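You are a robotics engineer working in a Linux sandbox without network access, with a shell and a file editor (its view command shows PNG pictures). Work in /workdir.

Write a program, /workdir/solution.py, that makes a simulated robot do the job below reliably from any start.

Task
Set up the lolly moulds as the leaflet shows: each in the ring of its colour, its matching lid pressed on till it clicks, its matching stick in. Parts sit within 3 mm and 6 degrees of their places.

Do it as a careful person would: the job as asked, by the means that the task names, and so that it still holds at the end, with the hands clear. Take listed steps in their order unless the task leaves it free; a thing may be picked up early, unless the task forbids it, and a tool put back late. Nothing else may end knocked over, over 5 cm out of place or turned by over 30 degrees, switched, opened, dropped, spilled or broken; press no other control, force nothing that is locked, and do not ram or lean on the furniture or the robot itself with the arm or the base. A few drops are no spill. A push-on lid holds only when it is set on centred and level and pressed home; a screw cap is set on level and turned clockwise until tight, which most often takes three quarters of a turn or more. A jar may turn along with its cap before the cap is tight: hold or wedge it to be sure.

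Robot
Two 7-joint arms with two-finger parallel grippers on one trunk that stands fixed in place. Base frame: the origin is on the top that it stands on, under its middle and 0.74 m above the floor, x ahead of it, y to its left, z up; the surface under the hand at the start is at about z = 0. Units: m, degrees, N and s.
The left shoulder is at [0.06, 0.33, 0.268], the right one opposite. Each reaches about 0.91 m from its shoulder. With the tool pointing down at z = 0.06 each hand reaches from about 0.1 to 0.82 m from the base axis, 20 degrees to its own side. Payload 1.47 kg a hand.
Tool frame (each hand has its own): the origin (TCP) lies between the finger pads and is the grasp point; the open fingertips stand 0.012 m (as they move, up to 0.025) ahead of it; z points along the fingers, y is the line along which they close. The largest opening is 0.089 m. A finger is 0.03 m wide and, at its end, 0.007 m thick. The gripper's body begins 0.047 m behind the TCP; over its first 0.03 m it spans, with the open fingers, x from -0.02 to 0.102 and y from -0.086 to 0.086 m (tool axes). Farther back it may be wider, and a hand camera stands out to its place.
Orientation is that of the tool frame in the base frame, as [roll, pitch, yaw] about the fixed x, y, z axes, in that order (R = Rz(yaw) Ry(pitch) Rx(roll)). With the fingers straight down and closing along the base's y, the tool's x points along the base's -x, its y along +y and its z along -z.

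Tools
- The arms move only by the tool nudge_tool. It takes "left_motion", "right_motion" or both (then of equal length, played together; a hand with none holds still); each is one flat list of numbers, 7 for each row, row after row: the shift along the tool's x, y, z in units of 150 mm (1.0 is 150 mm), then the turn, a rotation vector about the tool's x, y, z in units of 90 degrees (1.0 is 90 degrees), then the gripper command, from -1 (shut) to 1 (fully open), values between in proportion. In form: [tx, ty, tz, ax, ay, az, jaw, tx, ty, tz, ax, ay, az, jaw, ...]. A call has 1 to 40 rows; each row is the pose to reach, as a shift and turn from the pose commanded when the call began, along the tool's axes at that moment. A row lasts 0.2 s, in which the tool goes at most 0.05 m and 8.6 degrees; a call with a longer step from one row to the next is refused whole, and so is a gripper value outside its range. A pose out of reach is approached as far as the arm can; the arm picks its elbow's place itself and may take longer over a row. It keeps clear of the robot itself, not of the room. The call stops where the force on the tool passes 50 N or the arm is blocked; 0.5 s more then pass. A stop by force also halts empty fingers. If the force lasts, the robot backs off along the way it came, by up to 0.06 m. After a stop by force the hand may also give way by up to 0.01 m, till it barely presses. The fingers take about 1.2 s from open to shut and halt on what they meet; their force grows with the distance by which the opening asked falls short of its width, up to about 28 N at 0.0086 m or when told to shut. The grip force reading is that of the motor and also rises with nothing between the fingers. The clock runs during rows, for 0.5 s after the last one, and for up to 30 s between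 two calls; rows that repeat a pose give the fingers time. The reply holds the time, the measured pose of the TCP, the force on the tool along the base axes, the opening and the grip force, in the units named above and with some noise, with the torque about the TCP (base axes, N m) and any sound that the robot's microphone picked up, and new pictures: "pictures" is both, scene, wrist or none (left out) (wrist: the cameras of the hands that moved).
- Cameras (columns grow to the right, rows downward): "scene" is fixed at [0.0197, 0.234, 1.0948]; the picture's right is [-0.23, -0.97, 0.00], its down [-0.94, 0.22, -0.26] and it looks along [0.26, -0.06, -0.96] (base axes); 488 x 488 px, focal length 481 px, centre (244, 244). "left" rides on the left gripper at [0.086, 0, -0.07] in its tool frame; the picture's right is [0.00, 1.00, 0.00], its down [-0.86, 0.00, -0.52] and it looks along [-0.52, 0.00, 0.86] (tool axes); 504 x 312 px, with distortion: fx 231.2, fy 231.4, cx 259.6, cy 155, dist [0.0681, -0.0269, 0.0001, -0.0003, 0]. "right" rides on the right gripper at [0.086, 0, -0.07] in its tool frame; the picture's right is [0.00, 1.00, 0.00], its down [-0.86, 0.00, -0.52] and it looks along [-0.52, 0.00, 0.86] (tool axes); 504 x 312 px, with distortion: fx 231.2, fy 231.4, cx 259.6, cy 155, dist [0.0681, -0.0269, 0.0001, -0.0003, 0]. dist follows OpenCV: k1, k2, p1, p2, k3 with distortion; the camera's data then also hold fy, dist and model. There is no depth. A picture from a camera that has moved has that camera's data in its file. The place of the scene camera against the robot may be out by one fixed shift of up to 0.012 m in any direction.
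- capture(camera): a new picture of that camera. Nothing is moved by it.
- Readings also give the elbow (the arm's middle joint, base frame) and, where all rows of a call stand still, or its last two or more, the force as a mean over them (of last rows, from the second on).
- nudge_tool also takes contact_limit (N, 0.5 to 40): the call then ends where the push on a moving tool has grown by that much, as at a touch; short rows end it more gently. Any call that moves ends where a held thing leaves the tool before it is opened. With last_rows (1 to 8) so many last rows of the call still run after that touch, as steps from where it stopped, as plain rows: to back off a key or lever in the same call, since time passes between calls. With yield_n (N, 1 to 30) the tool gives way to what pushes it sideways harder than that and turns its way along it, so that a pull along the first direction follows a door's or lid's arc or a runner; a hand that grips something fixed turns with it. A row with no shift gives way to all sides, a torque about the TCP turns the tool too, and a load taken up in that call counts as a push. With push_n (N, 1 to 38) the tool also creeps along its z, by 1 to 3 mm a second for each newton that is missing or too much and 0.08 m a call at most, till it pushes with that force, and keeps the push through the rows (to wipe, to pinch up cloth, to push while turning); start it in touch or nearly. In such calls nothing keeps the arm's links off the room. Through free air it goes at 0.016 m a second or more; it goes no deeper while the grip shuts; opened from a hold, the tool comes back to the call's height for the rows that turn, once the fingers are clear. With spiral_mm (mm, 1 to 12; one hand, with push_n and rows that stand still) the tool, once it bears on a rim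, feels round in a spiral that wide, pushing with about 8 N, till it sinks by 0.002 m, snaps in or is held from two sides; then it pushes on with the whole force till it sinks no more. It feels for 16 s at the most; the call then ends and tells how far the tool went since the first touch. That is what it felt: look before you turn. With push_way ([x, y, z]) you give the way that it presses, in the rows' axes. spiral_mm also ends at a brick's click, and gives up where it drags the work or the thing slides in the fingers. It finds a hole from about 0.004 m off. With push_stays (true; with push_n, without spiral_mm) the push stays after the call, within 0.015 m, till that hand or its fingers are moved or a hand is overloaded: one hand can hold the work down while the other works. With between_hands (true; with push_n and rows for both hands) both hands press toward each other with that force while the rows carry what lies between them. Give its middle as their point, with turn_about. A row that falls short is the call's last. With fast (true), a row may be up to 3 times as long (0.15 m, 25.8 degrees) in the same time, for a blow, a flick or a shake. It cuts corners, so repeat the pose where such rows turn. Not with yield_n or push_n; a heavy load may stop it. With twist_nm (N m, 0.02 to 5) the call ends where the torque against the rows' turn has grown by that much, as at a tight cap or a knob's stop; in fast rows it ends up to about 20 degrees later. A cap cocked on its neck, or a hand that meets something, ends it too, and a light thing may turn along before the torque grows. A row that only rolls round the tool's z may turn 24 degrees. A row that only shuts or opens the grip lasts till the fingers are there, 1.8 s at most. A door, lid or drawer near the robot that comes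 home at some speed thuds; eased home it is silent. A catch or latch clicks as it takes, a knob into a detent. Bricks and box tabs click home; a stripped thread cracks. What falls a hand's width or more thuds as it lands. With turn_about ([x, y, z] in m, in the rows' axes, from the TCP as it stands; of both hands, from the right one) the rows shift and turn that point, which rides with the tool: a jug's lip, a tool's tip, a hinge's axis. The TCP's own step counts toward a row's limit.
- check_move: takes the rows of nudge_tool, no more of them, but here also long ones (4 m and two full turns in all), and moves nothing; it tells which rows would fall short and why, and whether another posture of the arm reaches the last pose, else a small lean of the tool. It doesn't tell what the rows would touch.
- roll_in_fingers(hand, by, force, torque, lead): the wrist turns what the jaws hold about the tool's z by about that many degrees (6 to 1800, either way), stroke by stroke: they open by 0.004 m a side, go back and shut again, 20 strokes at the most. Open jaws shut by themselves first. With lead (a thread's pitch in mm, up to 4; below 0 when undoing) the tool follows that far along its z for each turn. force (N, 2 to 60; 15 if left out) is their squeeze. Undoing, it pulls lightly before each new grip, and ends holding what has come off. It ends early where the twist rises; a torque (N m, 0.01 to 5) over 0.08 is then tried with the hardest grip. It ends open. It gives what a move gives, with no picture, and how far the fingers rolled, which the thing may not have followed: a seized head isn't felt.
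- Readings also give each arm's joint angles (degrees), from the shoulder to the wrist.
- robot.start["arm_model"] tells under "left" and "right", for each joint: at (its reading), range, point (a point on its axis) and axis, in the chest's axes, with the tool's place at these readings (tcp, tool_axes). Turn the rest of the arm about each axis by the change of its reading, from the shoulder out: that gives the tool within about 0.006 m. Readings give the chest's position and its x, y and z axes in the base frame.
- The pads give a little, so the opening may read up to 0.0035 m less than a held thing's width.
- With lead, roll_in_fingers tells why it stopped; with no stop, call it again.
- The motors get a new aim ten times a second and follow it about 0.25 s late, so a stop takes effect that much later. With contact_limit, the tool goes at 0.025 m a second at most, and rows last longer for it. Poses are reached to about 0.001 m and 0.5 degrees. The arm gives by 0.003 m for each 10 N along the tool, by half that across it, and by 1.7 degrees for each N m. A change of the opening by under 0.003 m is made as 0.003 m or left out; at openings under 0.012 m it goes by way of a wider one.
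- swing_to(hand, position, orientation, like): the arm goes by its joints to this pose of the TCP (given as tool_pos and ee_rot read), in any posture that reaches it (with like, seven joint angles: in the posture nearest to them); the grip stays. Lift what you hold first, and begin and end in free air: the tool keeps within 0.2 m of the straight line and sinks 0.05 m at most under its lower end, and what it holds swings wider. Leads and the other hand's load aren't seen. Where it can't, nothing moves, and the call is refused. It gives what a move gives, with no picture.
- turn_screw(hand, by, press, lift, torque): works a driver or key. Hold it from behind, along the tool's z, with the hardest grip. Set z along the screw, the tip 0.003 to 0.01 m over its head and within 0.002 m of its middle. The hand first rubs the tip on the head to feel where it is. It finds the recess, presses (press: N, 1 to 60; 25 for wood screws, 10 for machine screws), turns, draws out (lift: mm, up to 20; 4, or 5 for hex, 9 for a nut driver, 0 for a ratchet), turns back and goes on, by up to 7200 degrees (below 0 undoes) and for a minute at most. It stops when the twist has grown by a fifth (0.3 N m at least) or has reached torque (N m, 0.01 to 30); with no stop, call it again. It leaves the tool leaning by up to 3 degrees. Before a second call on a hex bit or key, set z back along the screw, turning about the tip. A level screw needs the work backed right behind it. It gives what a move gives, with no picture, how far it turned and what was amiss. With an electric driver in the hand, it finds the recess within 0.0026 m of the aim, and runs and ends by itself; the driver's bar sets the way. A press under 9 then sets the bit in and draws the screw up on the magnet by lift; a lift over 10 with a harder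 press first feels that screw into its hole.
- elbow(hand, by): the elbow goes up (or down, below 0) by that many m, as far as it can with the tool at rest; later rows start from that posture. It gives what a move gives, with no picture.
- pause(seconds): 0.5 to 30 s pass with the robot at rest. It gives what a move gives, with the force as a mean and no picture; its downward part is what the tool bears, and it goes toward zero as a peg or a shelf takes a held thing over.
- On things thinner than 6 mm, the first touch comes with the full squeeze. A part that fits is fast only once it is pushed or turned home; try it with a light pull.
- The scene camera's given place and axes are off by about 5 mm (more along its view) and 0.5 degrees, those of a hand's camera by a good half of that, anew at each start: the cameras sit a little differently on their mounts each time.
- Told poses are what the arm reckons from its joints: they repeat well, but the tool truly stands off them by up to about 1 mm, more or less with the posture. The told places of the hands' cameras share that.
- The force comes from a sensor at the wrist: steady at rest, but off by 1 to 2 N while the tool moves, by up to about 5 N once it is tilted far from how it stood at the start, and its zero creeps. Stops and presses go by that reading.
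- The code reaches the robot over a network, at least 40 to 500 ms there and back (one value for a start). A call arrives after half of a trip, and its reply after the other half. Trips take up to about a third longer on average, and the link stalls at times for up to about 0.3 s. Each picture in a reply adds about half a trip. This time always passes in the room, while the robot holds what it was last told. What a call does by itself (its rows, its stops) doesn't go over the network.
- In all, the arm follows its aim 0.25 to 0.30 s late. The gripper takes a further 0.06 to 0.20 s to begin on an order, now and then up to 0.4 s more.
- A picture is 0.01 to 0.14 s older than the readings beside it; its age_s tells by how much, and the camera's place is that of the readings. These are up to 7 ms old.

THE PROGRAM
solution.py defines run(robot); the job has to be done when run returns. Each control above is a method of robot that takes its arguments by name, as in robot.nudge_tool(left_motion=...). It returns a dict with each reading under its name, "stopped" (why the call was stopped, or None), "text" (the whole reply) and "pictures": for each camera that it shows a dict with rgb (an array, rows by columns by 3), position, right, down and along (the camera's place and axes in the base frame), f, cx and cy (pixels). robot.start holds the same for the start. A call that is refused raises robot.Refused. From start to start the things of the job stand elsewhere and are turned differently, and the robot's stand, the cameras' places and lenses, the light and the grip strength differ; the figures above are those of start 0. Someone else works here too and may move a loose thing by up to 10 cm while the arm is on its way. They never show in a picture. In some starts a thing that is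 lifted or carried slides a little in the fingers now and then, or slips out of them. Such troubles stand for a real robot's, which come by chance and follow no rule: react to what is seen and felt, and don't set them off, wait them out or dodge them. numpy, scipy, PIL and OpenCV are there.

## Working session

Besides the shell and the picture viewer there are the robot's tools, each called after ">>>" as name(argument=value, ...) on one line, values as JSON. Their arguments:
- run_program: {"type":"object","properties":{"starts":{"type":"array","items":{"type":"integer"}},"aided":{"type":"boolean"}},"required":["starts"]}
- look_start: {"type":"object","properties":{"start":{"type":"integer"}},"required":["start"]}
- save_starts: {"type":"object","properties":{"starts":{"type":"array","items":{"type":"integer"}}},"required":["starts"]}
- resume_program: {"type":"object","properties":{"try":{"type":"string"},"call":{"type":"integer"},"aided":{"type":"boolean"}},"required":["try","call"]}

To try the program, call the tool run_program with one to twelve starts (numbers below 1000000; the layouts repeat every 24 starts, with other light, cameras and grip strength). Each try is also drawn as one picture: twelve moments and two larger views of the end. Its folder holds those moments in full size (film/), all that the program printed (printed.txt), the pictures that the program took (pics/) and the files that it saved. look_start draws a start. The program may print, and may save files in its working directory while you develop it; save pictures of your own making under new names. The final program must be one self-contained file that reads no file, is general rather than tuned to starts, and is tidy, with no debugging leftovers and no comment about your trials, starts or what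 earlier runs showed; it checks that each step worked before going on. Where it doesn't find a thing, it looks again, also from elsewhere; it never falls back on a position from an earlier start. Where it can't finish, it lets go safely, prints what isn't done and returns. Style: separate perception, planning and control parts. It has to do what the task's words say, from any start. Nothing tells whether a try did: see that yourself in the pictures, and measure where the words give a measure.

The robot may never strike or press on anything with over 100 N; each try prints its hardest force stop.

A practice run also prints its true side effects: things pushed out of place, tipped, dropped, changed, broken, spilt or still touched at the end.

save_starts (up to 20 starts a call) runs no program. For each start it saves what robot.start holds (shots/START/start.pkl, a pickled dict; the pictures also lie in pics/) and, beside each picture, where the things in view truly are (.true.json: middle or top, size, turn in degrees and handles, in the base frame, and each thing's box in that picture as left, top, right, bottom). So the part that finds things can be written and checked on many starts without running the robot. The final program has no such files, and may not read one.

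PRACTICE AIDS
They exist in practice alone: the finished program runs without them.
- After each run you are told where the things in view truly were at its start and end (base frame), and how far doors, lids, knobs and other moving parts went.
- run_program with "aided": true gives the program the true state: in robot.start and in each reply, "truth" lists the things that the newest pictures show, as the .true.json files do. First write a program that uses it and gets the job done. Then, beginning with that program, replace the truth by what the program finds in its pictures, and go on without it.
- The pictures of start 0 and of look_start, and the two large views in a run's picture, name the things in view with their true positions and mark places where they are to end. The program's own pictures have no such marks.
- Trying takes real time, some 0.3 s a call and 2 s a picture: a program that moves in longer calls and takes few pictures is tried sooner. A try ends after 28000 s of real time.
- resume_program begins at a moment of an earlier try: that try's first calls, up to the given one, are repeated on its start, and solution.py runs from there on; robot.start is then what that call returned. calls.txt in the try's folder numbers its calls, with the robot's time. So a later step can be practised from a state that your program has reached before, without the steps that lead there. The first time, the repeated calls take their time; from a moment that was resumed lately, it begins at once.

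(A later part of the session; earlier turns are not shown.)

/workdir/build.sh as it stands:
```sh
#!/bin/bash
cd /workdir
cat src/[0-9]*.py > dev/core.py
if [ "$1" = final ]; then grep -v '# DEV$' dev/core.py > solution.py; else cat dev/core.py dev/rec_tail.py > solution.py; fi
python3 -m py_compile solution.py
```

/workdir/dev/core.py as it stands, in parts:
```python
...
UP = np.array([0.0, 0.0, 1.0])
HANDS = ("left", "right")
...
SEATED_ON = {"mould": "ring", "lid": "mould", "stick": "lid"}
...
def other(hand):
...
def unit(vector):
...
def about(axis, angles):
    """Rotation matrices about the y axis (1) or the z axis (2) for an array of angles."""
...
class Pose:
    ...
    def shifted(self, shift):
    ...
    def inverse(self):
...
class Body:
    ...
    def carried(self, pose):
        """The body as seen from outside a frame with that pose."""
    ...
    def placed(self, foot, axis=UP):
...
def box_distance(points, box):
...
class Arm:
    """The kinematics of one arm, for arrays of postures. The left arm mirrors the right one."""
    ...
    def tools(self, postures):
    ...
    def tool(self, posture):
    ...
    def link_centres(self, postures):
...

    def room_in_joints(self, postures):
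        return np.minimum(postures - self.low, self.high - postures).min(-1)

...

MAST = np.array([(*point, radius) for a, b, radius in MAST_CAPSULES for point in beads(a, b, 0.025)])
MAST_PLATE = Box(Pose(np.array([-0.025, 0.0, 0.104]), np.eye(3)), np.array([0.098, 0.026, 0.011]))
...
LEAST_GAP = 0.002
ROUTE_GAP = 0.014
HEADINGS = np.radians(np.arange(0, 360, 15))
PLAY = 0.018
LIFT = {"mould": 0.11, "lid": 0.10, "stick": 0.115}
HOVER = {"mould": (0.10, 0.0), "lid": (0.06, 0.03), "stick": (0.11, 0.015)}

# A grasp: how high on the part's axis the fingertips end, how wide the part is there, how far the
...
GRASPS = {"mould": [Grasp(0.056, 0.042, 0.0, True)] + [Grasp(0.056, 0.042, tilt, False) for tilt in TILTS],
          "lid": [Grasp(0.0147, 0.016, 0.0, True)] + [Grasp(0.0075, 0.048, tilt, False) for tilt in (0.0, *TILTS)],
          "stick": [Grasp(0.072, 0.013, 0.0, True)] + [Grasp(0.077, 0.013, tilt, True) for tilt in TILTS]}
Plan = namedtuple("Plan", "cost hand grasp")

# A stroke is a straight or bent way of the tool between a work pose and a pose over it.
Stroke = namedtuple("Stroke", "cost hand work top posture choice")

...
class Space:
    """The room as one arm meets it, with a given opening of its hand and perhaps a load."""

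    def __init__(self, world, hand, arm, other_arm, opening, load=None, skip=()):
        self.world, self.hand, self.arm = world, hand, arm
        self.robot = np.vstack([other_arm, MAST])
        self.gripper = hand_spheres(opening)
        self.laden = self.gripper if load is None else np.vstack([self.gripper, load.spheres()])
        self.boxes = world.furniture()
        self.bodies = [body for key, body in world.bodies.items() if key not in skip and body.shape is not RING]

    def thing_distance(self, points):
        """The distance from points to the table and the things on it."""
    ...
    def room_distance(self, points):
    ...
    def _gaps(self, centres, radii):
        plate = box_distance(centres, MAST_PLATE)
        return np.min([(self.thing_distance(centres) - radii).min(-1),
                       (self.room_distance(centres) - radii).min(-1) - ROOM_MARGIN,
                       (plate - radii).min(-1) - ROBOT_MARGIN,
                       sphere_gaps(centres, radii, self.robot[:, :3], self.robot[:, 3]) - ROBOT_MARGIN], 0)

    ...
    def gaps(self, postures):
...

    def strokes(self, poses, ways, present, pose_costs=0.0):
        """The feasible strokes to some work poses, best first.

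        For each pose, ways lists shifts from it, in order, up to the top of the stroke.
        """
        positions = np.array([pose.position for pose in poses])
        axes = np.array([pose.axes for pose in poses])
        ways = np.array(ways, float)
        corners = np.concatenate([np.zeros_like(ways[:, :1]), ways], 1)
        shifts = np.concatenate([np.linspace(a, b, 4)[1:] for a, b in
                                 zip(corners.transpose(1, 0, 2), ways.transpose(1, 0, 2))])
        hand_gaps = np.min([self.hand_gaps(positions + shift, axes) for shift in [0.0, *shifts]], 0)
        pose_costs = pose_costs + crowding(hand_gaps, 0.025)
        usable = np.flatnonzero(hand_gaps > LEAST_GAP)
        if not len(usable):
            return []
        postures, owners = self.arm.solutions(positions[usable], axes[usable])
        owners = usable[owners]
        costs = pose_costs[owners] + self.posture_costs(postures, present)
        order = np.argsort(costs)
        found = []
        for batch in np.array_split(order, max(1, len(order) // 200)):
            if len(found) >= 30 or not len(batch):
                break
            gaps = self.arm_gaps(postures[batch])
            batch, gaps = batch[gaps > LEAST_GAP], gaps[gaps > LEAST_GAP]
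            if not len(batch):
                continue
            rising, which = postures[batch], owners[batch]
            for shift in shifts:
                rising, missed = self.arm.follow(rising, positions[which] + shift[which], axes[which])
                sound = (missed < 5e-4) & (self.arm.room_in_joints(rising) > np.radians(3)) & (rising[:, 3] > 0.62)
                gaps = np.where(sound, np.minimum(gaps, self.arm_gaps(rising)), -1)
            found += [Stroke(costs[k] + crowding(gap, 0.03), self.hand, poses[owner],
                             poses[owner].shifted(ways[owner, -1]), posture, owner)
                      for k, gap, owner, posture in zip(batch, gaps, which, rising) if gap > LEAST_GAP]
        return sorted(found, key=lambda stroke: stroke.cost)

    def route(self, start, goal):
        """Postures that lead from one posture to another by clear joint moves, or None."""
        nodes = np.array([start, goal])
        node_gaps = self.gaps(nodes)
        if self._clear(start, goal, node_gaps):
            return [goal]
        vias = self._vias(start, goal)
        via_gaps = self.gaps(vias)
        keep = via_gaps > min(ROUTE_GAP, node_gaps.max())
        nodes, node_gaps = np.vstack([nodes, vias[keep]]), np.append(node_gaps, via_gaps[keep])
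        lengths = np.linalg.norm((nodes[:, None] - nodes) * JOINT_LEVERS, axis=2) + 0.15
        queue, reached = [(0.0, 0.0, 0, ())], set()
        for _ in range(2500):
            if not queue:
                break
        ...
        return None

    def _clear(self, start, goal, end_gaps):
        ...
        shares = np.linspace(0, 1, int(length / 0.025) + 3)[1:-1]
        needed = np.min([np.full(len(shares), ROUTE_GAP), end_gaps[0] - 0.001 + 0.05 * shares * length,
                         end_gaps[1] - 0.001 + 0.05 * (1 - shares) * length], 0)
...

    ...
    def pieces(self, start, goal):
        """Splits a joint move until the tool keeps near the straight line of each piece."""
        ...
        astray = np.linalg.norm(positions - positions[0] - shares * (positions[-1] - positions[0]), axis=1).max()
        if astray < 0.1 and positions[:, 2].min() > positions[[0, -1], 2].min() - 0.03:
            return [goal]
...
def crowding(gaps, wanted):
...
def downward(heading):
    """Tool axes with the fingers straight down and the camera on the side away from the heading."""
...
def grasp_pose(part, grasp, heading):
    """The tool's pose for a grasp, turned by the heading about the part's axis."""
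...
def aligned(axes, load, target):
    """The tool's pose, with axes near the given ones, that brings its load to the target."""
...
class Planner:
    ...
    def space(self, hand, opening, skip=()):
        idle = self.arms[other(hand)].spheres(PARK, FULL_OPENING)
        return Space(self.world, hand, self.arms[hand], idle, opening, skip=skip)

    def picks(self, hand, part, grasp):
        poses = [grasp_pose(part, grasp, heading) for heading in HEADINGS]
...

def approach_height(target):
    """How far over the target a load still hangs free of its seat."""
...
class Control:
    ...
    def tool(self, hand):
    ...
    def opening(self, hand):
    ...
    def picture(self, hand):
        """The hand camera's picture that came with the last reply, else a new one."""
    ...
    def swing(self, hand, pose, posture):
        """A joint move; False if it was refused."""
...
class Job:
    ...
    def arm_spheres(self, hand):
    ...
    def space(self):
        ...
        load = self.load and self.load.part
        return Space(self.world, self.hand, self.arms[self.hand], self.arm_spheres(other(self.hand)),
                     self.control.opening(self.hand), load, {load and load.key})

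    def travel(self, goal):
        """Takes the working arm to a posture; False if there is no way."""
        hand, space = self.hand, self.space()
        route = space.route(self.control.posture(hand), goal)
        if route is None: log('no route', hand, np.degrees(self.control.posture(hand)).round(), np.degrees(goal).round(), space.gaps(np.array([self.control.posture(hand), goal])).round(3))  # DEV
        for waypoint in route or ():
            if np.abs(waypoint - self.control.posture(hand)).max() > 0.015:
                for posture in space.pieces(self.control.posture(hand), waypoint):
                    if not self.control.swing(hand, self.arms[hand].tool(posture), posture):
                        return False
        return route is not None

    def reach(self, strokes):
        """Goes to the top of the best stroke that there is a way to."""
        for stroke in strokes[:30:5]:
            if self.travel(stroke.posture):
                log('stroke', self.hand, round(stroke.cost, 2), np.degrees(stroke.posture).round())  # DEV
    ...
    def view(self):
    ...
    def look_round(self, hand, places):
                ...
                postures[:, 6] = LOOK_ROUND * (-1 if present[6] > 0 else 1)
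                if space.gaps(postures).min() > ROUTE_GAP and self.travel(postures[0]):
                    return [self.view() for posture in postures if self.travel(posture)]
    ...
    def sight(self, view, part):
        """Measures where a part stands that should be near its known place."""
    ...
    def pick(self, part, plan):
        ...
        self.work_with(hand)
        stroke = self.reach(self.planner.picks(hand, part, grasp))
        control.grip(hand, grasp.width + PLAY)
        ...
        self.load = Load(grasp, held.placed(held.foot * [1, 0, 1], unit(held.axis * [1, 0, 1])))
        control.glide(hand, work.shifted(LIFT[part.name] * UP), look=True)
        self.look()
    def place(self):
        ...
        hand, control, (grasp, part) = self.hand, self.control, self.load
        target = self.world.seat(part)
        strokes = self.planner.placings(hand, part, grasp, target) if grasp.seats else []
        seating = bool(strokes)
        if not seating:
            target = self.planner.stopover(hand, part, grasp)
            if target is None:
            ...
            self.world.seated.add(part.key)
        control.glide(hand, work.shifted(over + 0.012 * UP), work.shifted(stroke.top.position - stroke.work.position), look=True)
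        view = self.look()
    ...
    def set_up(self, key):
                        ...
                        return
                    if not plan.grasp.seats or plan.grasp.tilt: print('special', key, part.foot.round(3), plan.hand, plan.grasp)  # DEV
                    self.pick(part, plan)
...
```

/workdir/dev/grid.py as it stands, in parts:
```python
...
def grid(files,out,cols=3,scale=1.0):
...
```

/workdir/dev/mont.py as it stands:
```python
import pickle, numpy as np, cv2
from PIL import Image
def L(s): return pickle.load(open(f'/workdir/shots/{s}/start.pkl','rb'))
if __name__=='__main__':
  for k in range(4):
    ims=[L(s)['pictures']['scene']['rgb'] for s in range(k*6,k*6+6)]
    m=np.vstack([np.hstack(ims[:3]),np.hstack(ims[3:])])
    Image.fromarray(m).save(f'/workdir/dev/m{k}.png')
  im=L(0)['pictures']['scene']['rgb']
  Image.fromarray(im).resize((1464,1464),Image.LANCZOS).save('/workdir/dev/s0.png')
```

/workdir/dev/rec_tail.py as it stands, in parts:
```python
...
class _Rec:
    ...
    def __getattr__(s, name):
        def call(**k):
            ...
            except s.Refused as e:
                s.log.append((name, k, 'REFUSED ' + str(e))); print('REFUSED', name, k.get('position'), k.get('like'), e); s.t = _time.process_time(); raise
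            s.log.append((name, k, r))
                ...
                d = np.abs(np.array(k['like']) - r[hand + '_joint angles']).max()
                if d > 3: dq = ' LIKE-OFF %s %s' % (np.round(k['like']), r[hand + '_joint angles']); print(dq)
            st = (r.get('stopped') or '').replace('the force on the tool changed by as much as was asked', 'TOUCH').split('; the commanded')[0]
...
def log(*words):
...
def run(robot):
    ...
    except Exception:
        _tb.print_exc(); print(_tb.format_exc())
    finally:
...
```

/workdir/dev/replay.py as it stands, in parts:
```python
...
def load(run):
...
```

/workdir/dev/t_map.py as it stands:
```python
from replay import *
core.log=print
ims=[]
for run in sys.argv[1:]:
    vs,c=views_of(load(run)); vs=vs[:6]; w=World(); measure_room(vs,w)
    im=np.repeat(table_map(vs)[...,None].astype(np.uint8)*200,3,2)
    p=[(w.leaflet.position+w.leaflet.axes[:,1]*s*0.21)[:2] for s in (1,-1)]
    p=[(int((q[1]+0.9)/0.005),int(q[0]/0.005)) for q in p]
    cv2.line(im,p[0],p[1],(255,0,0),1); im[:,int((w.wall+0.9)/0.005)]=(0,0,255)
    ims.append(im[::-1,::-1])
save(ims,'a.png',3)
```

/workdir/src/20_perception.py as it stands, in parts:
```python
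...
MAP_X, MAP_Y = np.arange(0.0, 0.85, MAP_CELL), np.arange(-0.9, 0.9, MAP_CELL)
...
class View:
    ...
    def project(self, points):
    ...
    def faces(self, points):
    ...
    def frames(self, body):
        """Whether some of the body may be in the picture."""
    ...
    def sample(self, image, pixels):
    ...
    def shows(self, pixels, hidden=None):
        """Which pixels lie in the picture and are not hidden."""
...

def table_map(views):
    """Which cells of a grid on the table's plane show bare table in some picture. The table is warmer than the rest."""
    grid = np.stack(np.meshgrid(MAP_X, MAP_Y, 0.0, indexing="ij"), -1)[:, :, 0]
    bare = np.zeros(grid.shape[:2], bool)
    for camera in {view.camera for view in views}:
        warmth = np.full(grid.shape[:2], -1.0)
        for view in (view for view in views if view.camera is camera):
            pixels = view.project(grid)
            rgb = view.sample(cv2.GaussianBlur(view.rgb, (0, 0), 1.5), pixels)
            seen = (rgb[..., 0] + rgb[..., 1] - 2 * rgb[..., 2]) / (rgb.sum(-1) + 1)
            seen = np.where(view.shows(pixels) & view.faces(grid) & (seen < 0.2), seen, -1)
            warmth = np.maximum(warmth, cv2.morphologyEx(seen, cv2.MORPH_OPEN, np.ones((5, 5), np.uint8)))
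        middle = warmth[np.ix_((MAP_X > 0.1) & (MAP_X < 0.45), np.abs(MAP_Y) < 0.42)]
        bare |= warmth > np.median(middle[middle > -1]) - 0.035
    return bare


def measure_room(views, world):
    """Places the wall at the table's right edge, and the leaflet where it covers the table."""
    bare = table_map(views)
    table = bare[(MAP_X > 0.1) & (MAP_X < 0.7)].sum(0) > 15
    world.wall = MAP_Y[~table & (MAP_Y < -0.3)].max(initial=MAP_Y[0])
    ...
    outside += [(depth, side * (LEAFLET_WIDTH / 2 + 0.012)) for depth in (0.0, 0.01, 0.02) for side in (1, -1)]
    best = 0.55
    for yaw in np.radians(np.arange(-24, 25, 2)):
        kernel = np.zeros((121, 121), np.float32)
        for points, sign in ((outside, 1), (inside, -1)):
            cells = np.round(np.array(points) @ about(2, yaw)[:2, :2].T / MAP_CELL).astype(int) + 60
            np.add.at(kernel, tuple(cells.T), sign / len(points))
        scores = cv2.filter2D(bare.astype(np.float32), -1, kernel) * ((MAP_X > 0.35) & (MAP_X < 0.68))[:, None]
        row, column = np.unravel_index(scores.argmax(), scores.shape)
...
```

```bash
cd /workdir/dev; python3 -c "
from replay import *
from mont import L
s=L(0); arm=Arm('left',s['arm_model']['left'],s['chest position'])
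W=pickle.load(open('/workdir/runs/011_start0/walk.pkl','rb'))
def show(i,w):
    q0,q,ok,r=w
    sh=np.linspace(0,1,21)[:,None]; P,A=arm.tools(q0+sh*(q-q0))
    dev=np.linalg.norm(P-P[0]-sh*(P[-1]-P[0]),axis=1).max()
    tilt=np.degrees(np.arccos(-A[:,2,2]))
    print(i,ok,np.degrees(q0).round().astype(int),np.degrees(q).round().astype(int),np.degrees(r).round().astype(int) if ok else '',P[-1].round(2),'dev %.2f'%dev,'tilt',tilt[[0,10,20]].round())
for i,w in enumerate(W):
    if not w[2] or np.degrees(np.abs(w[1]-w[3]).max())>12: show(i,w)
print()
W=pickle.load(open('/workdir/runs/010_start24/walk.pkl','rb'))
for i,w in enumerate(W):
    if np.degrees(np.abs(w[1]-w[3]).max())>20: show(i,w)
"
```

```text
0 False [ 22 -37 -23 153 119 -34 -42] [ 10 -22 -30 138  80   4 -35]  [0.53 0.57 0.34] dev 0.02 tilt [43. 57. 62.]
34 True [-17 -34  44 120 120 -80  58] [-19 -26  48 140 106 -87  73] [-55 -62  61 135 134 -54  48] [0.31 0.4  0.49] dev 0.00 tilt [82. 87. 94.]
47 True [ -6  -2   1  86  86 -83  60] [-17  -4  13 106  90 -68  67] [ -5  -4   2 106  90 -68  66] [0.45 0.61 0.57] dev 0.01 tilt [94. 91. 86.]
55 False [-18  -9  10  87  96 -75  50] [-12   9  14  84  54 -63  79]  [0.56 0.53 0.76] dev 0.03 tilt [ 89. 106. 119.]
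56 False [-18  -9  10  87  96 -75  50] [-13   0   5 104  42 -73  75]  [0.48 0.56 0.74] dev 0.04 tilt [ 89. 110. 128.]
85 True [ -8   3   5 103  81 -54  47] [-21   0  17  86  39 -62  53] [ -7   0   3  86  40 -62  54] [0.48 0.52 0.86] dev 0.03 tilt [ 88. 111. 135.]
92 False [-14  -7  11  98  97 -61  40] [  8 -25   6 107  54 -12  37]  [0.53 0.3  0.79] dev 0.05 tilt [ 84. 103. 106.]
102 False [-15 -34  -4 118 -37   7   6] [ -2 -17 -14 108 -84 -40 -21]  [0.55 0.27 0.66] dev 0.05 tilt [ 90. 101.  95.]
164 True [  9 -21  10  84  87 -38 -28] [  8 -25  -4 100  35 -82  28] [ 65 -33 -28  97  12 -92  -1] [0.21 0.48 0.91] dev 0.05 tilt [114. 126. 144.]
168 True [ 10 -32  -5  98  77 -57   0] [ 12 -24  12 109  37 -69  -3] [117 -40 -37 103   8 -88 -57] [0.35 0.32 0.88] dev 0.02 tilt [111. 127. 144.]
192 False [ 20  -6   1 103  85 -22  -7] [  7 -11  16  83  69  -2  47]  [0.56 0.17 0.85] dev 0.02 tilt [ 86.  99. 108.]
193 False [ 20  -6   1 103  85 -22  -7] [ 24   3  13 106 131  29   4]  [ 0.57 -0.1   0.47] dev 0.06 tilt [86. 78. 91.]
194 False [ 20  -6   1 103  85 -22  -7] [ 14   8   8  94  67  14 -18]  [0.71 0.08 0.51] dev 0.02 tilt [86. 82. 73.]
195 False [ 20  -6   1 103  85 -22  -7] [  9   2  16  92 104   4  -8]  [0.68 0.1  0.58] dev 0.01 tilt [86. 84. 87.]
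198 False [  1 -17  -8 107 100  14  27] [ 16 -34  22  77 105 -33  36]  [0.28 0.24 0.95] dev 0.07 tilt [ 93. 112. 127.]

55 True [-18  -9  10  87  96 -75  49] [-12   9  14  84  54 -63  79] [ -51  -18   31  100 -121   40  -91] [0.56 0.53 0.76] dev 0.03 tilt [ 89. 106. 119.]
166 True [  9 -21  10  84  88 -38 -28] [  8 -25  -4 100  35 -82  28] [ 63 -32 -27  97  14 -92   0] [0.22 0.49 0.9 ] dev 0.05 tilt [114. 125. 143.]
170 True [ 10 -32  -5  99  78 -57   0] [ 12 -24  12 109  37 -69  -3] [117 -39 -37 103   9 -88 -57] [0.35 0.32 0.88] dev 0.02 tilt [109. 126. 144.]
```

```bash
cd /workdir/dev; cat > t_walk.py <<'EOF'
from replay import *
from mont import L
import matplotlib; matplotlib.use('Agg')
EOF
python3 -c "
from replay import *
from mont import L
s=L(0); arm=Arm('left',s['arm_model']['left'],s['chest position'])
W=pickle.load(open('/workdir/runs/011_start0/walk.pkl','rb'))+pickle.load(open('/workdir/runs/010_start24/walk.pkl','rb'))
def jac(q):
    links, shifts = arm.frames(q[None])
    pivots = np.einsum('njab,jb->nja', links[:, 1:], arm.pivots) + shifts[:, 1:]
    ways = np.stack([links[:, j + 1, :, 1 if j % 2 else 2] * arm.signs[j] for j in range(7)], 1)
    return np.concatenate([np.cross(ways, pivots[:, 6:] - pivots), 0.3*ways], 2)[0].T
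rows=[]
for q0,q,ok,r in W:
    U,S,V=np.linalg.svd(jac(q)); n=V[-1]
    bad=(not ok) or np.degrees(np.abs(q-r).max())>16
    rows.append((bad,S[-1],n,np.degrees(q),np.degrees(r-q)))
print('sv good',np.percentile([r[1] for r in rows if not r[0]],[0,5,25,50]).round(3))
for r in rows:
    if r[0]: print(round(r[1],3),r[2].round(2),r[3].round())
print('good with low sv')
for r in sorted([r for r in rows if not r[0]],key=lambda r:r[1])[:12]: print(round(r[1],3),r[2].round(2),r[3].round(),r[4].round())
"
```

```text
sv good [0.005 0.03  0.059 0.082]
0.029 [ 0.67 -0.16 -0.55  0.05 -0.34 -0.27  0.19] [ 10. -22. -30. 138.  80.   4. -35.]
0.106 [ 0.67  0.32 -0.49  0.03 -0.2  -0.39  0.14] [-19. -26.  48. 140. 106. -87.  73.]
0.076 [ 0.64 -0.03 -0.75  0.02  0.08  0.08  0.09] [-12.   9.  14.  84.  54. -63.  79.]
0.105 [ 0.71  0.   -0.71 -0.   -0.   -0.   -0.  ] [-13.  -0.   5. 104.  42. -73.  75.]
0.03 [-0.02 -0.03 -0.07  0.15 -0.7  -0.    0.7 ] [  8. -25.   6. 107.  54. -12.  37.]
0.05 [ 0.77 -0.06 -0.58  0.01 -0.14  0.22 -0.05] [ -2. -17. -14. 108. -84. -40. -21.]
0.116 [-0.8   0.01  0.41  0.05  0.23  0.17  0.33] [  8. -25.  -4. 100.  35. -82.  28.]
0.1 [-0.79 -0.08  0.47  0.05  0.11  0.18  0.32] [ 12. -24.  12. 109.  37. -69.  -3.]
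0.024 [ 0.7   0.02 -0.56  0.06 -0.37 -0.12  0.22] [  7. -11.  16.  83.  69.  -2.  47.]
0.079 [ 0.7  -0.01 -0.72  0.01  0.    0.03  0.04] [ 24.   3.  13. 106. 131.  29.   4.]
0.052 [ 0.66 -0.01 -0.73 -0.02  0.16  0.08 -0.07] [ 14.   8.   8.  94.  67.  14. -18.]
0.032 [ 0.69 -0.01 -0.72  0.01  0.01  0.03  0.02] [  9.   2.  16.  92. 104.   4.  -8.]
0.04 [ 0.59  0.11 -0.06  0.09 -0.67 -0.32  0.28] [ 16. -34.  22.  77. 105. -33.  36.]
0.076 [ 0.64 -0.03 -0.75  0.02  0.08  0.08  0.09] [-12.   9.  14.  84.  54. -63.  79.]
0.115 [-0.8   0.01  0.42  0.05  0.23  0.18  0.32] [  8. -25.  -4. 100.  35. -82.  28.]
0.1 [-0.79 -0.08  0.47  0.05  0.11  0.18  0.32] [ 12. -24.  12. 109.  37. -69.  -3.]
good with low sv
0.005 [-0.71  0.01  0.68 -0.04 -0.12 -0.02  0.15] [-12.  -2.   1.  94. -74. -16. -15.] [-13.   0.  13.  -0.  -0.  -0.   1.]
0.006 [ 0.68 -0.   -0.73  0.01  0.02  0.05  0.04] [ 18.   4.   1.  84.  93. -10.  -1.] [-5. -0.  6. -0.  1.  0. -2.]
0.011 [ 0.01 -0.04 -0.04  0.17 -0.7   0.    0.69] [ 22. -28.  20. 131.  79. -11. -14.] [ 1.  0. -1.  1. -4. -1.  4.]
0.011 [ 0.41 -0.06 -0.39 -0.13 -0.6   0.14  0.52] [ -11.  -20.  -35.  148.  -79.   -7. -150.] [-2.  1.  2. -1. -3. -1.  3.]
0.013 [-0.24 -0.19 -0.1   0.24 -0.45  0.19  0.77] [ 12. -30.  43.  75.  77. -18.  70.] [ 1.  0. -0.  0. -1. -1. -0.]
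0.015 [-0.68 -0.    0.73  0.   -0.07 -0.05  0.01] [ 18.   4.   1.  84.  93. -22.   0.] [ 0. -0. -1. -0.  1.  0. -1.]
0.016 [ 0.72 -0.1  -0.61  0.02 -0.19 -0.22  0.08] [ 13. -17. -23. 132.  93. -19. -21.] [ 1.  0. -1. -1.  2.  0. -2.]
0.018 [-0.73 -0.    0.67  0.01  0.03  0.07  0.04] [ 22.  -6.  -1. 102.  85. -22.  -6.] [-4.  1.  4. -1.  1. -0. -1.]
0.018 [-0.74 -0.    0.67  0.01  0.03  0.08  0.04] [ 22.  -6.  -1. 102.  85. -22.  -8.] [-2.  0.  2.  0. -0. -0.  1.]
0.02 [ 0.72  0.01 -0.69  0.01 -0.08 -0.01  0.06] [ -1.  -1.  32.  84. 129. -22. 107.] [-5. -0.  4. -0.  1.  0. -1.]
0.02 [ 0.72  0.01 -0.69  0.01 -0.08 -0.01  0.06] [ -1.  -1.  32.  84. 129. -22. 107.] [-4.  0.  4. -0.  1. -0. -1.]
0.023 [ 0.69  0.02 -0.56  0.06 -0.37 -0.12  0.23] [  7. -11.  16.  83.  69.  -2.  47.] [ 1.  0. -1. -0.  1. -0. -1.]
```

```bash
cd /workdir/dev; python3 -c "
from replay import *
W=pickle.load(open('/workdir/runs/011_start0/walk.pkl','rb'))
for i,(q0,q,ok,r) in enumerate(W):
    a,b=np.degrees(q0),np.degrees(r if ok else q)
    if min(a[5],b[5])<-3 and max(a[5],b[5])>-14 and abs(a[5]-b[5])>10: print(i,ok,a[3:].round().astype(int),b[3:].round().astype(int))
"
```

```text
0 False [153 119 -34 -42] [138  80   4 -35]
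2 True [132  95 -19 -23] [135  62  -9 -30]
3 True [135  62  -9 -30] [137  62   6 -77]
4 True [137  62   6 -77] [ 151   28  -12 -112]
6 True [ 143   -9  -15 -148] [ 135  -11    5 -101]
9 True [ 148  -82   -8 -147] [ 163  -94  -27 -118]
92 False [ 98  97 -61  40] [107  54 -12  37]
94 True [111  58 -39   6] [132  75 -12 -11]
95 True [132  75 -12 -11] [138  65  12 -22]
99 True [125  57   5  32] [ 96  10 -43  -2]
100 True [ 96  10 -43  -2] [116  -6   7  -1]
102 False [118 -37   7   6] [108 -84 -40 -21]
104 True [116 -31   7  -1] [101 -54  -6  -6]
105 True [101 -54  -6  -6] [104 -63 -28  -1]
106 True [104 -63 -28  -1] [122 -44   0 -31]
107 True [122 -44   0 -31] [ 98 -55 -14   6]
113 True [ 99 -13 -41  19] [107  -6  -2  34]
152 True [100 -21   8  -6] [ 98  -6 -19  -1]
192 False [103  85 -22  -7] [83 69 -2 47]
193 False [103  85 -22  -7] [106 131  29   4]
194 False [103  85 -22  -7] [ 94  67  14 -18]
195 False [103  85 -22  -7] [ 92 104   4  -8]
197 True [ 83  93 -22   0] [107 100  14  27]
198 False [107 100  14  27] [ 77 105 -33  36]
```

```bash
cd /workdir/dev; python3 -c "
from replay import *
from mont import L
from scipy.spatial.transform import Slerp
s=L(0); arm=Arm('left',s['arm_model']['left'],s['chest position'])
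W=pickle.load(open('/workdir/runs/011_start0/walk.pkl','rb'))
q0=np.radians([21.8,-37.3,-22.9,152.7,119.4,-34.4,-42.2])
for q,ok in zip(([27,-34,-14,152,80,-3,-70],[27,-34,-14,145,80,-3,-70],[27,-34,-14,135,80,-3,-70],[27,-34,-14,120,80,-3,-70],[27,-34,-14,152,80,-30,-70],[27,-34,-14,152,80,30,-70],[27,-34,-14,152,130,-3,-70],[27,-34,-14,152,30,-3,-70],[27,-34,-14,152,80,-3,-16]),'nnnnynynn'): W.append((q0,np.radians(q),ok=='y',np.radians(q)))
F=[];ok=[]
for q0,q,o,r in W:
    if o: q=r
    sh=np.linspace(0,1,21); Q=q0+sh[:,None]*(q-q0); P,A=arm.tools(Q)
    R=Rotation.from_matrix(A); sl=Slerp([0,1],R[[0,-1]])(sh)
    f={'dev':np.linalg.norm(P-P[0]-sh[:,None]*(P[-1]-P[0]),axis=1).max(),'rdev':(R*sl.inv()).magnitude().max(),'dist':np.linalg.norm(P[-1]-P[0]),'turn':(R[0]*R[-1].inv()).magnitude(),'sink':min(P[0,2],P[-1,2])-P[:,2].min(),'dz':P[-1,2]-P[0,2],'dtilt':np.arccos(np.clip(A[0,2]@A[-1,2],-1,1)),
       'reach':np.linalg.norm(P-arm.shoulder,axis=1).max(),'bulge':np.linalg.norm(P-arm.shoulder,axis=1).max()-np.linalg.norm(P-arm.shoulder,axis=1)[[0,-1]].max(),'horiz':np.linalg.norm((P-arm.shoulder)[:,:2],axis=1).max(),'hend':np.linalg.norm((P-arm.shoulder)[-1,:2])}
    u=A[:,2]; f['tiltover']=(np.arccos(np.clip(u@u[0],-1,1))+np.arccos(np.clip(u@u[-1],-1,1))).max()-f['dtilt']
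    f['tiltex']=np.arccos(np.clip(u@u[0],-1,1)).max()-f['dtilt']
    F.append(f); ok.append(o)
ok=np.array(ok)
for k in F[0]:
    v=np.array([f[k] for f in F]); print(k,'ok',np.percentile(v[ok],[0,25,50,75,95,100]).round(2),'bad',np.sort(v[~ok]).round(2))
"
```

```text
dev ok [0.   0.01 0.02 0.03 0.05 0.09] bad [0.01 0.02 0.02 0.02 0.03 0.04 0.04 0.04 0.04 0.04 0.05 0.05 0.06 0.06
 0.07 0.08 0.08]
rdev ok [0.   0.02 0.03 0.05 0.12 0.17] bad [0.01 0.01 0.02 0.03 0.04 0.05 0.05 0.06 0.06 0.07 0.07 0.07 0.08 0.08
 0.09 0.09 0.11]
dist ok [0.04 0.14 0.21 0.27 0.4  0.64] bad [0.15 0.18 0.19 0.21 0.23 0.24 0.24 0.24 0.28 0.29 0.31 0.34 0.35 0.35
 0.41 0.46 0.5 ]
turn ok [0.04 0.52 0.78 1.04 1.46 1.97] bad [0.54 0.64 0.69 0.7  0.78 0.8  0.85 0.89 1.35 1.46 1.47 1.5  1.5  1.51
 1.54 1.83 2.31]
sink ok [0.   0.   0.   0.   0.   0.03] bad [0. 0. 0. 0. 0. 0. 0. 0. 0. 0. 0. 0. 0. 0. 0. 0. 0.]
dz ok [-0.35 -0.1   0.    0.11  0.26  0.36] bad [-0.13 -0.09 -0.05 -0.02  0.05  0.06  0.08  0.09  0.09  0.1   0.14  0.15
  0.18  0.25  0.26  0.31  0.41]
dtilt ok [0.02 0.35 0.59 0.83 1.27 1.69] bad [0.32 0.36 0.38 0.43 0.53 0.63 0.7  0.75 0.77 0.78 0.81 0.86 0.99 1.11
 1.18 1.3  1.38]
reach ok [0.35 0.56 0.67 0.74 0.79 0.82] bad [0.45 0.46 0.46 0.49 0.49 0.53 0.54 0.62 0.67 0.67 0.7  0.7  0.72 0.73
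 0.73 0.74 0.79]
bulge ok [0.   0.   0.   0.   0.   0.01] bad [0.   0.   0.   0.   0.   0.   0.   0.   0.   0.   0.   0.   0.   0.
 0.   0.01 0.03]
horiz ok [0.19 0.39 0.48 0.54 0.62 0.66] bad [0.45 0.45 0.45 0.47 0.47 0.48 0.49 0.49 0.49 0.49 0.52 0.54 0.57 0.59
 0.66 0.67 0.7 ]
hend ok [0.15 0.34 0.43 0.52 0.6  0.66] bad [0.24 0.44 0.45 0.45 0.47 0.47 0.47 0.48 0.48 0.49 0.49 0.52 0.53 0.54
 0.66 0.67 0.7 ]
tiltover ok [0.   0.   0.   0.01 0.04 0.1 ] bad [0.   0.   0.01 0.01 0.01 0.01 0.02 0.02 0.03 0.05 0.05 0.05 0.06 0.06
 0.06 0.08 0.23]
tiltex ok [-0.  0.  0.  0.  0.  0.] bad [-0. -0.  0.  0.  0.  0.  0.  0.  0.  0.  0.  0.  0.  0.  0.  0.  0.]
```

```bash
cd /workdir; python3 - <<'EOF'
def sub(p,*pairs):
    s=open(p).read()
    for a,b in pairs:
        assert a in s,(p,a)
        s=s.replace(a,b)
    open(p,'w').write(s)
open('/workdir/dev/ed.py','w').write('''def sub(p,*pairs):
    p='/workdir/src/'+{'m':'10_model','v':'20_perception','p':'30_planning','c':'40_control','j':'50_job'}[p]+'.py'
    s=open(p).read()
    for pair in pairs:
        if len(pair)==2:
            a,b=pair; assert a in s,(p,a); s=s.replace(a,b)
        else:
            a,e,b=pair; i=s.index(a); j=s.index(e,i+1) if e else len(s); s=s[:i]+b+s[j:]
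    open(p,'w').write(s)
''')
EOF
cd dev; python3 - <<'EOF'
from ed import sub
sub('v',
('''    """Which cells of a grid on the table's plane show bare table in some picture. The table is warmer than the rest."""
''','''    """A grid on the table's plane: 1 where a picture shows bare table, -1 where all show something else.

    The table has a warmer tint than the wall, the floor and the leaflet.
    """
'''),
("    bare = np.zeros(grid.shape[:2], bool)\n","    bare, shown = np.zeros((2, *grid.shape[:2]), bool)\n"),
('''            seen = np.where(view.shows(pixels) & view.faces(grid) & (seen < 0.2), seen, -1)
''','''            in_sight = view.shows(pixels) & view.faces(grid)
            shown |= in_sight
            seen = np.where(in_sight & (seen < 0.2), seen, -1)
'''),
("    return bare\n","    return (2 * bare - 1.0) * shown\n"),
("    bare = table_map(views)\n    table = bare[(MAP_X > 0.1) & (MAP_X < 0.7)].sum(0) > 15","    cells = table_map(views)\n    table = (cells[(MAP_X > 0.1) & (MAP_X < 0.7)] > 0).sum(0) > 15"),
("            cells = np.round(np.array(points)","            spots = np.round(np.array(points)"),
("tuple(cells.T), sign / len(points))","tuple(spots.T), sign / len(points) / 2)"),
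("cv2.filter2D(bare.astype(np.float32), -1, kernel)","cv2.filter2D(cells, -1, kernel)"),
("np.arange(-24, 25, 2)","np.arange(-20, 21, 2)"),
)
sub('m',
('''    def room_in_joints(''','''    def alike(self, one, another):
        """Whether two postures put the links and the tool at nearly the same places."""
        pair = np.array([one, another])
        positions, axes = self.tools(pair)
        return (np.linalg.norm(np.subtract(*self.link_centres(pair)), axis=1).max() < 0.035
                and np.linalg.norm(np.subtract(*positions)) < 0.005 and np.abs(np.subtract(*axes)).max() < 0.03)

    def room_in_joints('''),
('''MAST = np''','''def wrist_family(postures):
    """0 for a wrist that is bent the usual way, else 1 or -1 by the way that the forearm is rolled over."""
    return np.where(postures[..., 5] > np.radians(-15), 0, np.sign(postures[..., 4]))


MAST = np'''))
sub('p',
("ROUTE_GAP = 0.014\n","ROUTE_MARGIN = 0.012\n"),
('''LIFT = {"mould": 0.11, "lid": 0.10, "stick": 0.115}
HOVER = {"mould": (0.10, 0.0), "lid": (0.06, 0.03), "stick": (0.11, 0.015)}
''','''CARRY_HEIGHT = 0.145
STAND_BACK = {"mould": 0.0, "lid": 0.03, "stick": 0.015}
WRISTS = (0, 1, -1)
'''),
('"cost hand grasp")','"cost hand grasp wrist")'),
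('"cost hand work top posture choice"','"cost work top posture"'),
('''def __init__(self, world, hand, arm, other_arm, opening, load=None, skip=()):
        self.world, self.hand, self.arm = world, hand, arm''','''def __init__(self, world, arm, other_arm, opening, load=None, skip=(), margin=0.0):
        self.world, self.arm, self.margin = world, arm, margin'''),
("(self.thing_distance(centres) - radii).min(-1),","(self.thing_distance(centres) - radii).min(-1) - self.margin,"),
("def strokes(self, poses, ways, present, pose_costs=0.0):","def strokes(self, poses, ways, present, wrist=0):"),
('"""The feasible strokes to some work poses, best first.','"""The feasible strokes to some work poses with one family of the wrist, best first.'),
("        pose_costs = pose_costs + crowding(hand_gaps, 0.025)\n",""),
('''        owners = usable[owners]
        costs = pose_costs[owners] +''','''        kept = wrist_family(postures) == wrist
        postures, owners = postures[kept], usable[owners[kept]]
        costs = crowding(hand_gaps, 0.025)[owners] +'''),
('''Stroke(costs[k] + crowding(gap, 0.03), self.hand, poses[owner],
                             poses[owner].shifted(ways[owner, -1]), posture, owner)''','''Stroke(costs[k] + crowding(gap, 0.03), poses[owner], poses[owner].shifted(ways[owner, -1]), posture)'''),
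("keep = via_gaps > min(ROUTE_GAP, node_gaps.max())\n","keep = via_gaps > min(LEAST_GAP, node_gaps.max())\n        keep &= np.isin(wrist_family(vias), wrist_family(nodes))\n"),
("np.full(len(shares), ROUTE_GAP)","np.full(len(shares), LEAST_GAP)"),
("astray < 0.1 and","astray < 0.15 and"),
("Space(self.world, hand, self.arms[hand], idle, opening, skip=skip)","Space(self.world, self.arms[hand], idle, opening, skip=skip)"),
("    def picks(self, hand, part, grasp):","def approach_height",'''    def picks(self, hand, part, grasp, wrist):
        poses = [grasp_pose(part, grasp, heading) for heading in HEADINGS]
        ways = np.tile((CARRY_HEIGHT - part.foot[2]) * UP, (len(poses), 1, 1))
        return self.space(hand, grasp.width + PLAY, {part.key}).strokes(poses, ways, self.posture_of(hand), wrist)

    def placings(self, hand, load, grasp, wrist, target):
        """Strokes that set the load down. At their top the hand stands back, so that the camera sees past the load."""
        level = aligned(downward(0.0), load, target).axes
        poses = [aligned(about(2, heading) @ level, load, target) for heading in HEADINGS]
        ways = [[approach_height(target) * UP,
                 (CARRY_HEIGHT - target.foot[2]) * UP + STAND_BACK[load.name] * unit(np.cross(pose.axes[:, 1], UP))]
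                for pose in poses]
        skip = {load.key, (SEATED_ON[load.name], load.colour)}
        return self.space(hand, grasp.width + PLAY, skip).strokes(poses, ways, self.posture_of(hand), wrist)

    def direct(self, part, active=None):
        """The best plan to pick a part and seat it with one hand, or None. A laden wrist cannot roll over."""
        seat = self.world.seat(part)
        for grasp in (grasp for grasp in GRASPS[part.name] if grasp.seats):
            plans = []
            for wrist in WRISTS:
                for hand in HANDS:
                    picks = self.picks(hand, part, grasp, wrist)
                    placings = picks and self.placings(hand, part.carried(picks[0].work.inverse()), grasp, wrist, seat)
                    if placings:
                        plans.append(Plan(picks[0].cost + placings[0].cost + 0.8 * (hand != active), hand, grasp, wrist))
                if plans and min(plans).cost < 5:
                    break
            if plans:
                return min(plans)
        return None

    def stopover(self, hand, load, grasp, wrist):
        """A free place where this hand can stand its load, and from where it can be seated; or None."""
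        if load.name == "stick":
            return None
        space = self.space(hand, 0.0, {load.key})
        spots = np.array([(x, y, 0.0) for x in np.arange(0.2, 0.53, 0.03) for y in np.arange(-0.45, 0.46, 0.03)])
        things = [box_distance(spots, box) for box in space.boxes] + [space.room_distance(spots)]
        room = np.min(things + [np.linalg.norm((spots - body.middle)[:, :2], axis=1) - 0.024 for body in space.bodies], 0)
        scores = np.minimum(room, 0.08) - 0.1 * np.linalg.norm(spots - [0.35, 0, 0], axis=1)
        for _ in range(12):
            best = np.argmax(np.where(room > 0.042, scores, -np.inf))
            target = load.placed(spots[best])
            if room[best] > 0.042 and self.placings(hand, load, grasp, wrist, target) and self.direct(target):
                return target
            room[np.linalg.norm(spots - spots[best], axis=1) < 0.07] = 0
        return None

    def choose(self, part, active):
        """A plan that seats the part, or else brings it to a stopover; None if there is neither."""
        plan = self.direct(part, active)
        if plan is not None:
            return plan
        for grasp in GRASPS[part.name]:
            plans = [Plan(stroke.cost, hand, grasp, wrist) for hand in HANDS for wrist in WRISTS
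                     for stroke in self.picks(hand, part, grasp, wrist)[:1]]
            load = part.carried(grasp_pose(part, grasp, 0.0).inverse())
            for plan in sorted(plans):
                if self.stopover(plan.hand, load, grasp, plan.wrist) is not None:
                    return plan
        return None


'''))
sub('j',
('''Space(self.world, self.hand, self.arms[self.hand], self.arm_spheres(other(self.hand)),
                     self.control.opening(self.hand), load, {load and load.key})''','''Space(self.world, self.arms[self.hand], self.arm_spheres(other(self.hand)),
                     self.control.opening(self.hand), load, {load and load.key}, ROUTE_MARGIN)'''),
("    def travel(","    def reach(",'''    def travel(self, goal):
        """Takes the working arm to a posture; False if there is no way."""
        hand, arm, space = self.hand, self.arms[self.hand], self.space()
        if arm.alike(self.control.posture(hand), goal):
            return True
        route = space.route(self.control.posture(hand), goal)
        if route is None: log('no route', hand, np.degrees(self.control.posture(hand)).round(), np.degrees(goal).round(), space.gaps(np.array([self.control.posture(hand), goal])).round(3))  # DEV
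        for waypoint in route or ():
            for posture in space.pieces(self.control.posture(hand), waypoint):
                if not (self.control.swing(hand, arm.tool(posture), posture)
                        and arm.alike(self.control.posture(hand), posture)):
                    print('swing failed', hand, np.degrees(posture).round(), np.degrees(self.control.posture(hand)).round())  # DEV
                    return False
        return route is not None

'''),
("space.gaps(postures).min() > ROUTE_GAP","space.gaps(postures).min() > LEAST_GAP"),
("self.planner.picks(hand, part, grasp))","self.planner.picks(hand, part, grasp, plan.wrist))"),
("work.shifted(LIFT[part.name] * UP)","work.shifted(stroke.top.position - stroke.work.position)"),
("        target = self.world.seat(part)\n        strokes = self.planner.placings(hand, part, grasp, target)","        wrist, target = wrist_family(control.posture(hand)), self.world.seat(part)\n        strokes = self.planner.placings(hand, part, grasp, wrist, target)"),
("self.planner.stopover(hand, part, grasp)","self.planner.stopover(hand, part, grasp, wrist)"),
("            strokes = self.planner.placings(hand, part, grasp, target)","            strokes = self.planner.placings(hand, part, grasp, wrist, target)"),
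("if not plan.grasp.seats or plan.grasp.tilt: print('special', key, part.foot.round(3), plan.hand, plan.grasp)","if not plan.grasp.seats or plan.grasp.tilt or plan.wrist: print('special', key, part.foot.round(3), plan.hand, plan.wrist, round(np.degrees(plan.grasp.tilt)), plan.grasp.seats)"),
)
s=open('rec_tail.py').read()
s=s.replace("; print(dq)","").replace("print('REFUSED', name, k.get('position'), k.get('like'), e)","print('REFUSED', name, e)").replace("_tb.print_exc(); print(_tb.format_exc())","print(_tb.format_exc()[-700:])")
open('rec_tail.py','w').write(s)
s=open('t_map.py').read().replace("np.repeat(table_map(vs)[...,None].astype(np.uint8)*200,3,2)","np.repeat((table_map(vs)[...,None]*100+100).astype(np.uint8),3,2)")
open('t_map.py','w').write(s)
EOF
cd ..; ./build.sh; cd dev; python3 t_map.py 005_start0 005_start1 005_start23 006_start0; python3 t_survey.py 005_start0 005_start23 | sed 's/np.float64//g' | grep -v "^calib" | cut -c1-600
```

```text
room -0.465 [0.555 0.395 0.   ] 2 0.74
room -0.655 [0.54 0.22 0.  ] -4 0.92
room -0.82 [0.57  0.235 0.   ] -18 0.56
room -0.465 [0.55  0.395 0.   ] 2 0.81
room -0.465 [0.555 0.395 0.   ] 2 0.74
missing [] 0.1 1.1
0.2
0.2
[1.1, 1.9, 0.6, 0.2, 1.5, 1.1, 2.1, 3.8, 1.2, 1.3, 0.7, 2.7, 2.3, 0.6, 1.7]
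mould red [ 0.41  0.27 -0.  ] ((3.3), 'left', True, 0) 0.3 | mould orange [ 0.45  0.47 -0.  ] ((2.8), 'left', True, 0) 0.1 | mould yellow [ 0.18  0.42 -0.  ] ((7.4), 'left', True, 0) 0.3 | mould green [0.47 0.15 0.  ] ((1.2), 'right', True, 0) 0.2 | mould blue [ 0.26  0.35 -0.  ] ((7.2), 'left', True, 0) 0.6 | mould purple [ 0.47  0.35 -0.  ] ((3.7), 'left', True, 0) 0.2 | 
lid red [ 0.26 -0.28  0.  ] ((3.6), 'left', True, 0) 0.3 | lid orange [ 0.49  0.02 -0.  ] ((1.9), 'right', True, 0) 0.3 | lid yellow [ 0.15 -0.   -0.  ] ((2.4), 'right', True, 0) 0.3 | lid green [0.28 0.01 0.  ] ((2.0), 'right', True, 0) 0.3 | lid blue [ 0.09  0.1  -0.  ] ((2.1), 'right', True, 0) 0.3 | lid purple [ 0.53 -0.14  0.  ] ((2.2), 'right', True, 0) 0.3 | 
stick red [ 0.39 -0.02  0.01] ((3.1), 'right', True, 0) 0.3 | stick orange [0.39 0.1  0.01] ((3.0), 'right', True, 0) 0.3 | stick yellow [ 0.39 -0.06  0.01] ((3.2), 'right', True, 0) 0.2 | stick green [ 0.39 -0.09  0.01] ((3.3), 'right', True, 0) 0.2 | stick blue [0.39 0.06 0.01] ((3.1), 'right', True, 0) 0.2 | stick purple [0.39 0.02 0.01] ((3.1), 'right', True, 0) 0.2 | 
room -0.82 [0.57  0.235 0.   ] -18 0.56
missing [('lid', 'blue')] 0.1 1.1
0.1
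0.2
[0.1, 0.6, 1.0, 0.5, 0.4, 0.7, 0.3, 1.3, 0.4, 0.1, 1.1, 4.3, 0.8, 0.7, 0.8, 0.8]
mould red [0.27 0.09 0.  ] ((1.4), 'right', True, 0) 0.3 | mould orange [0.03 0.14 0.  ] ((1.7), 'right', True, 0) 0.3 | mould yellow [ 0.34  0.02 -0.  ] ((2.1), 'left', True, 0) 0.3 | mould green [ 0.09 -0.08 -0.  ] ((2.1), 'left', True, 0) 0.2 | mould blue [ 0.13  0.03 -0.  ] ((2.4), 'right', True, 0) 0.3 | mould purple [0.28 0.27 0.  ] ((2.4), 'right', True, 0) 0.3 | 
lid red [ 0.08 -0.44  0.  ] ((9.5), 'right', True, 0) 0.3 | lid orange [ 0.19 -0.43 -0.  ] ((6.9), 'right', True, 0) 0.3 | lid yellow [ 0.41 -0.34  0.  ] ((2.7), 'right', True, 0) 0.1 | lid green [ 0.05 -0.22 -0.  ] ((10.0), 'right', True, 0) 0.3 | lid purple [ 0.41 -0.58  0.  ] ((2.4), 'right', True, 0) 0.1 | 
```

View /workdir/dev/a.png

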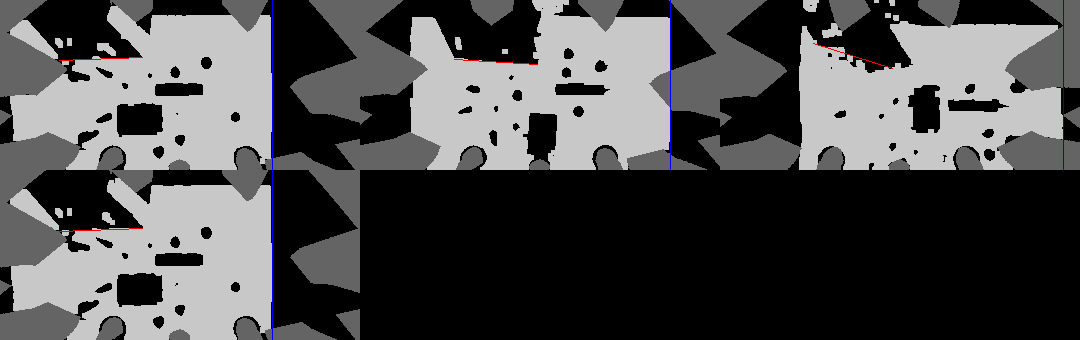

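```bash
cd /workdir/dev; python3 - <<'EOF'
from ed import sub
sub('v',
("def table_map","def measure_room",'''def table_map(views):
    """A grid on the table's plane: near 1 where a picture shows bare table, 0 where all show something
    else, and NaN out of sight. The table has a warmer tint than the wall, the floor and the leaflet.
    """
    grid = np.stack(np.meshgrid(MAP_X, MAP_Y, 0.0, indexing="ij"), -1)[:, :, 0]
    cells = np.full(grid.shape[:2], np.nan)
    for view in views:
        pixels = view.project(grid)
        rgb = view.sample(cv2.GaussianBlur(view.rgb, (0, 0), 1.5), pixels)
        warmth = (rgb[..., 0] + rgb[..., 1] - 2 * rgb[..., 2]) / (rgb.sum(-1) + 1)
        in_sight = view.shows(pixels) & view.faces(grid)
        warmth = cv2.morphologyEx(np.where(in_sight & (warmth < 0.2), warmth, -1), cv2.MORPH_OPEN, np.ones((5, 5)))
        middle = warmth[np.ix_((MAP_X > 0.15) & (MAP_X < 0.5), np.abs(MAP_Y) < 0.42)]
        if (middle > -1).sum() > 500:
            bare = np.clip(1 + (warmth - np.percentile(middle[middle > -1], 65)) / 0.06, 0, 1)
            cells = np.fmax(cells, np.where(in_sight, bare, np.nan))
    return cells


'''),
("(cells[(MAP_X > 0.1) & (MAP_X < 0.7)] > 0)","(cells[(MAP_X > 0.1) & (MAP_X < 0.7)] > 0.5)"),
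("sign / len(points) / 2)","sign / len(points))"),
("cv2.filter2D(cells, -1, kernel)","cv2.filter2D(np.nan_to_num(cells, nan=0.5), -1, kernel)"),
("best = 0.55","best = 0.4"))
s=open('t_map.py').read().replace("(table_map(vs)[...,None]*100+100)","(np.nan_to_num(table_map(vs),nan=0.2)[...,None]*250)")
open('t_map.py','w').write(s)
EOF
cd ..; ./build.sh; cd dev; python3 t_map.py 005_start0 005_start1 005_start23 006_start0
```

```text
room -0.465 [0.365 0.075 0.   ] 2 0.54
room -0.655 [0.535 0.215 0.   ] -4 0.65
room -0.815 [0.48 0.13 0.  ] 10 0.58
room -0.465 [0.365 0.075 0.   ] 0 0.56
```

View /workdir/dev/a.png

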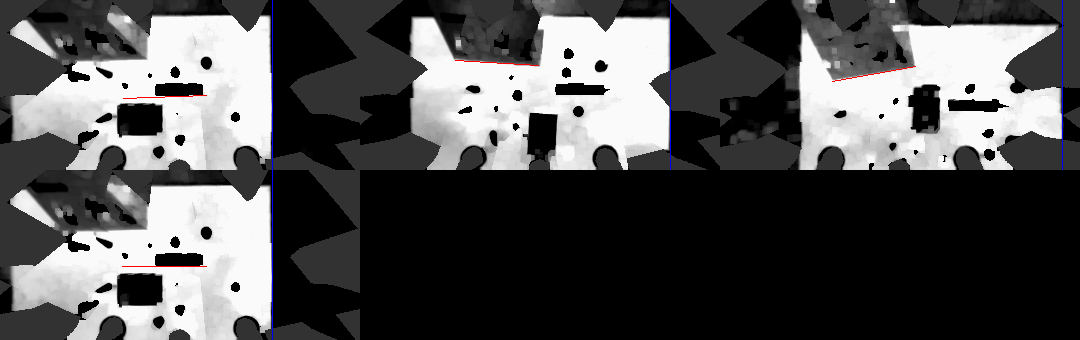

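```bash
cd /workdir/dev; python3 - <<'EOF'
from ed import sub
sub('v',
("inside = [(depth, y) for depth in (0.005, 0.015, 0.06) for y in along]","inside = [(depth, y) for depth in (0.005, 0.015) for y in along]\n    inside += [(depth, y) for depth in (0.07, 0.1, 0.13) for y in along[4:-4]]"),
("65)) / 0.06, 0, 1)","65)) / 0.045, 0, 1)"))
EOF
cd ..; ./build.sh; cd dev; python3 t_map.py 005_start0 005_start1 005_start23 006_start0
```

```text
room -0.465 [0.545 0.29  0.   ] 2 0.67
room -0.65 [0.535 0.215 0.   ] -4 0.87
room -0.815 [0.48  0.125 0.   ] 10 0.8
room -0.465 [0.545 0.355 0.   ] 2 0.69
```

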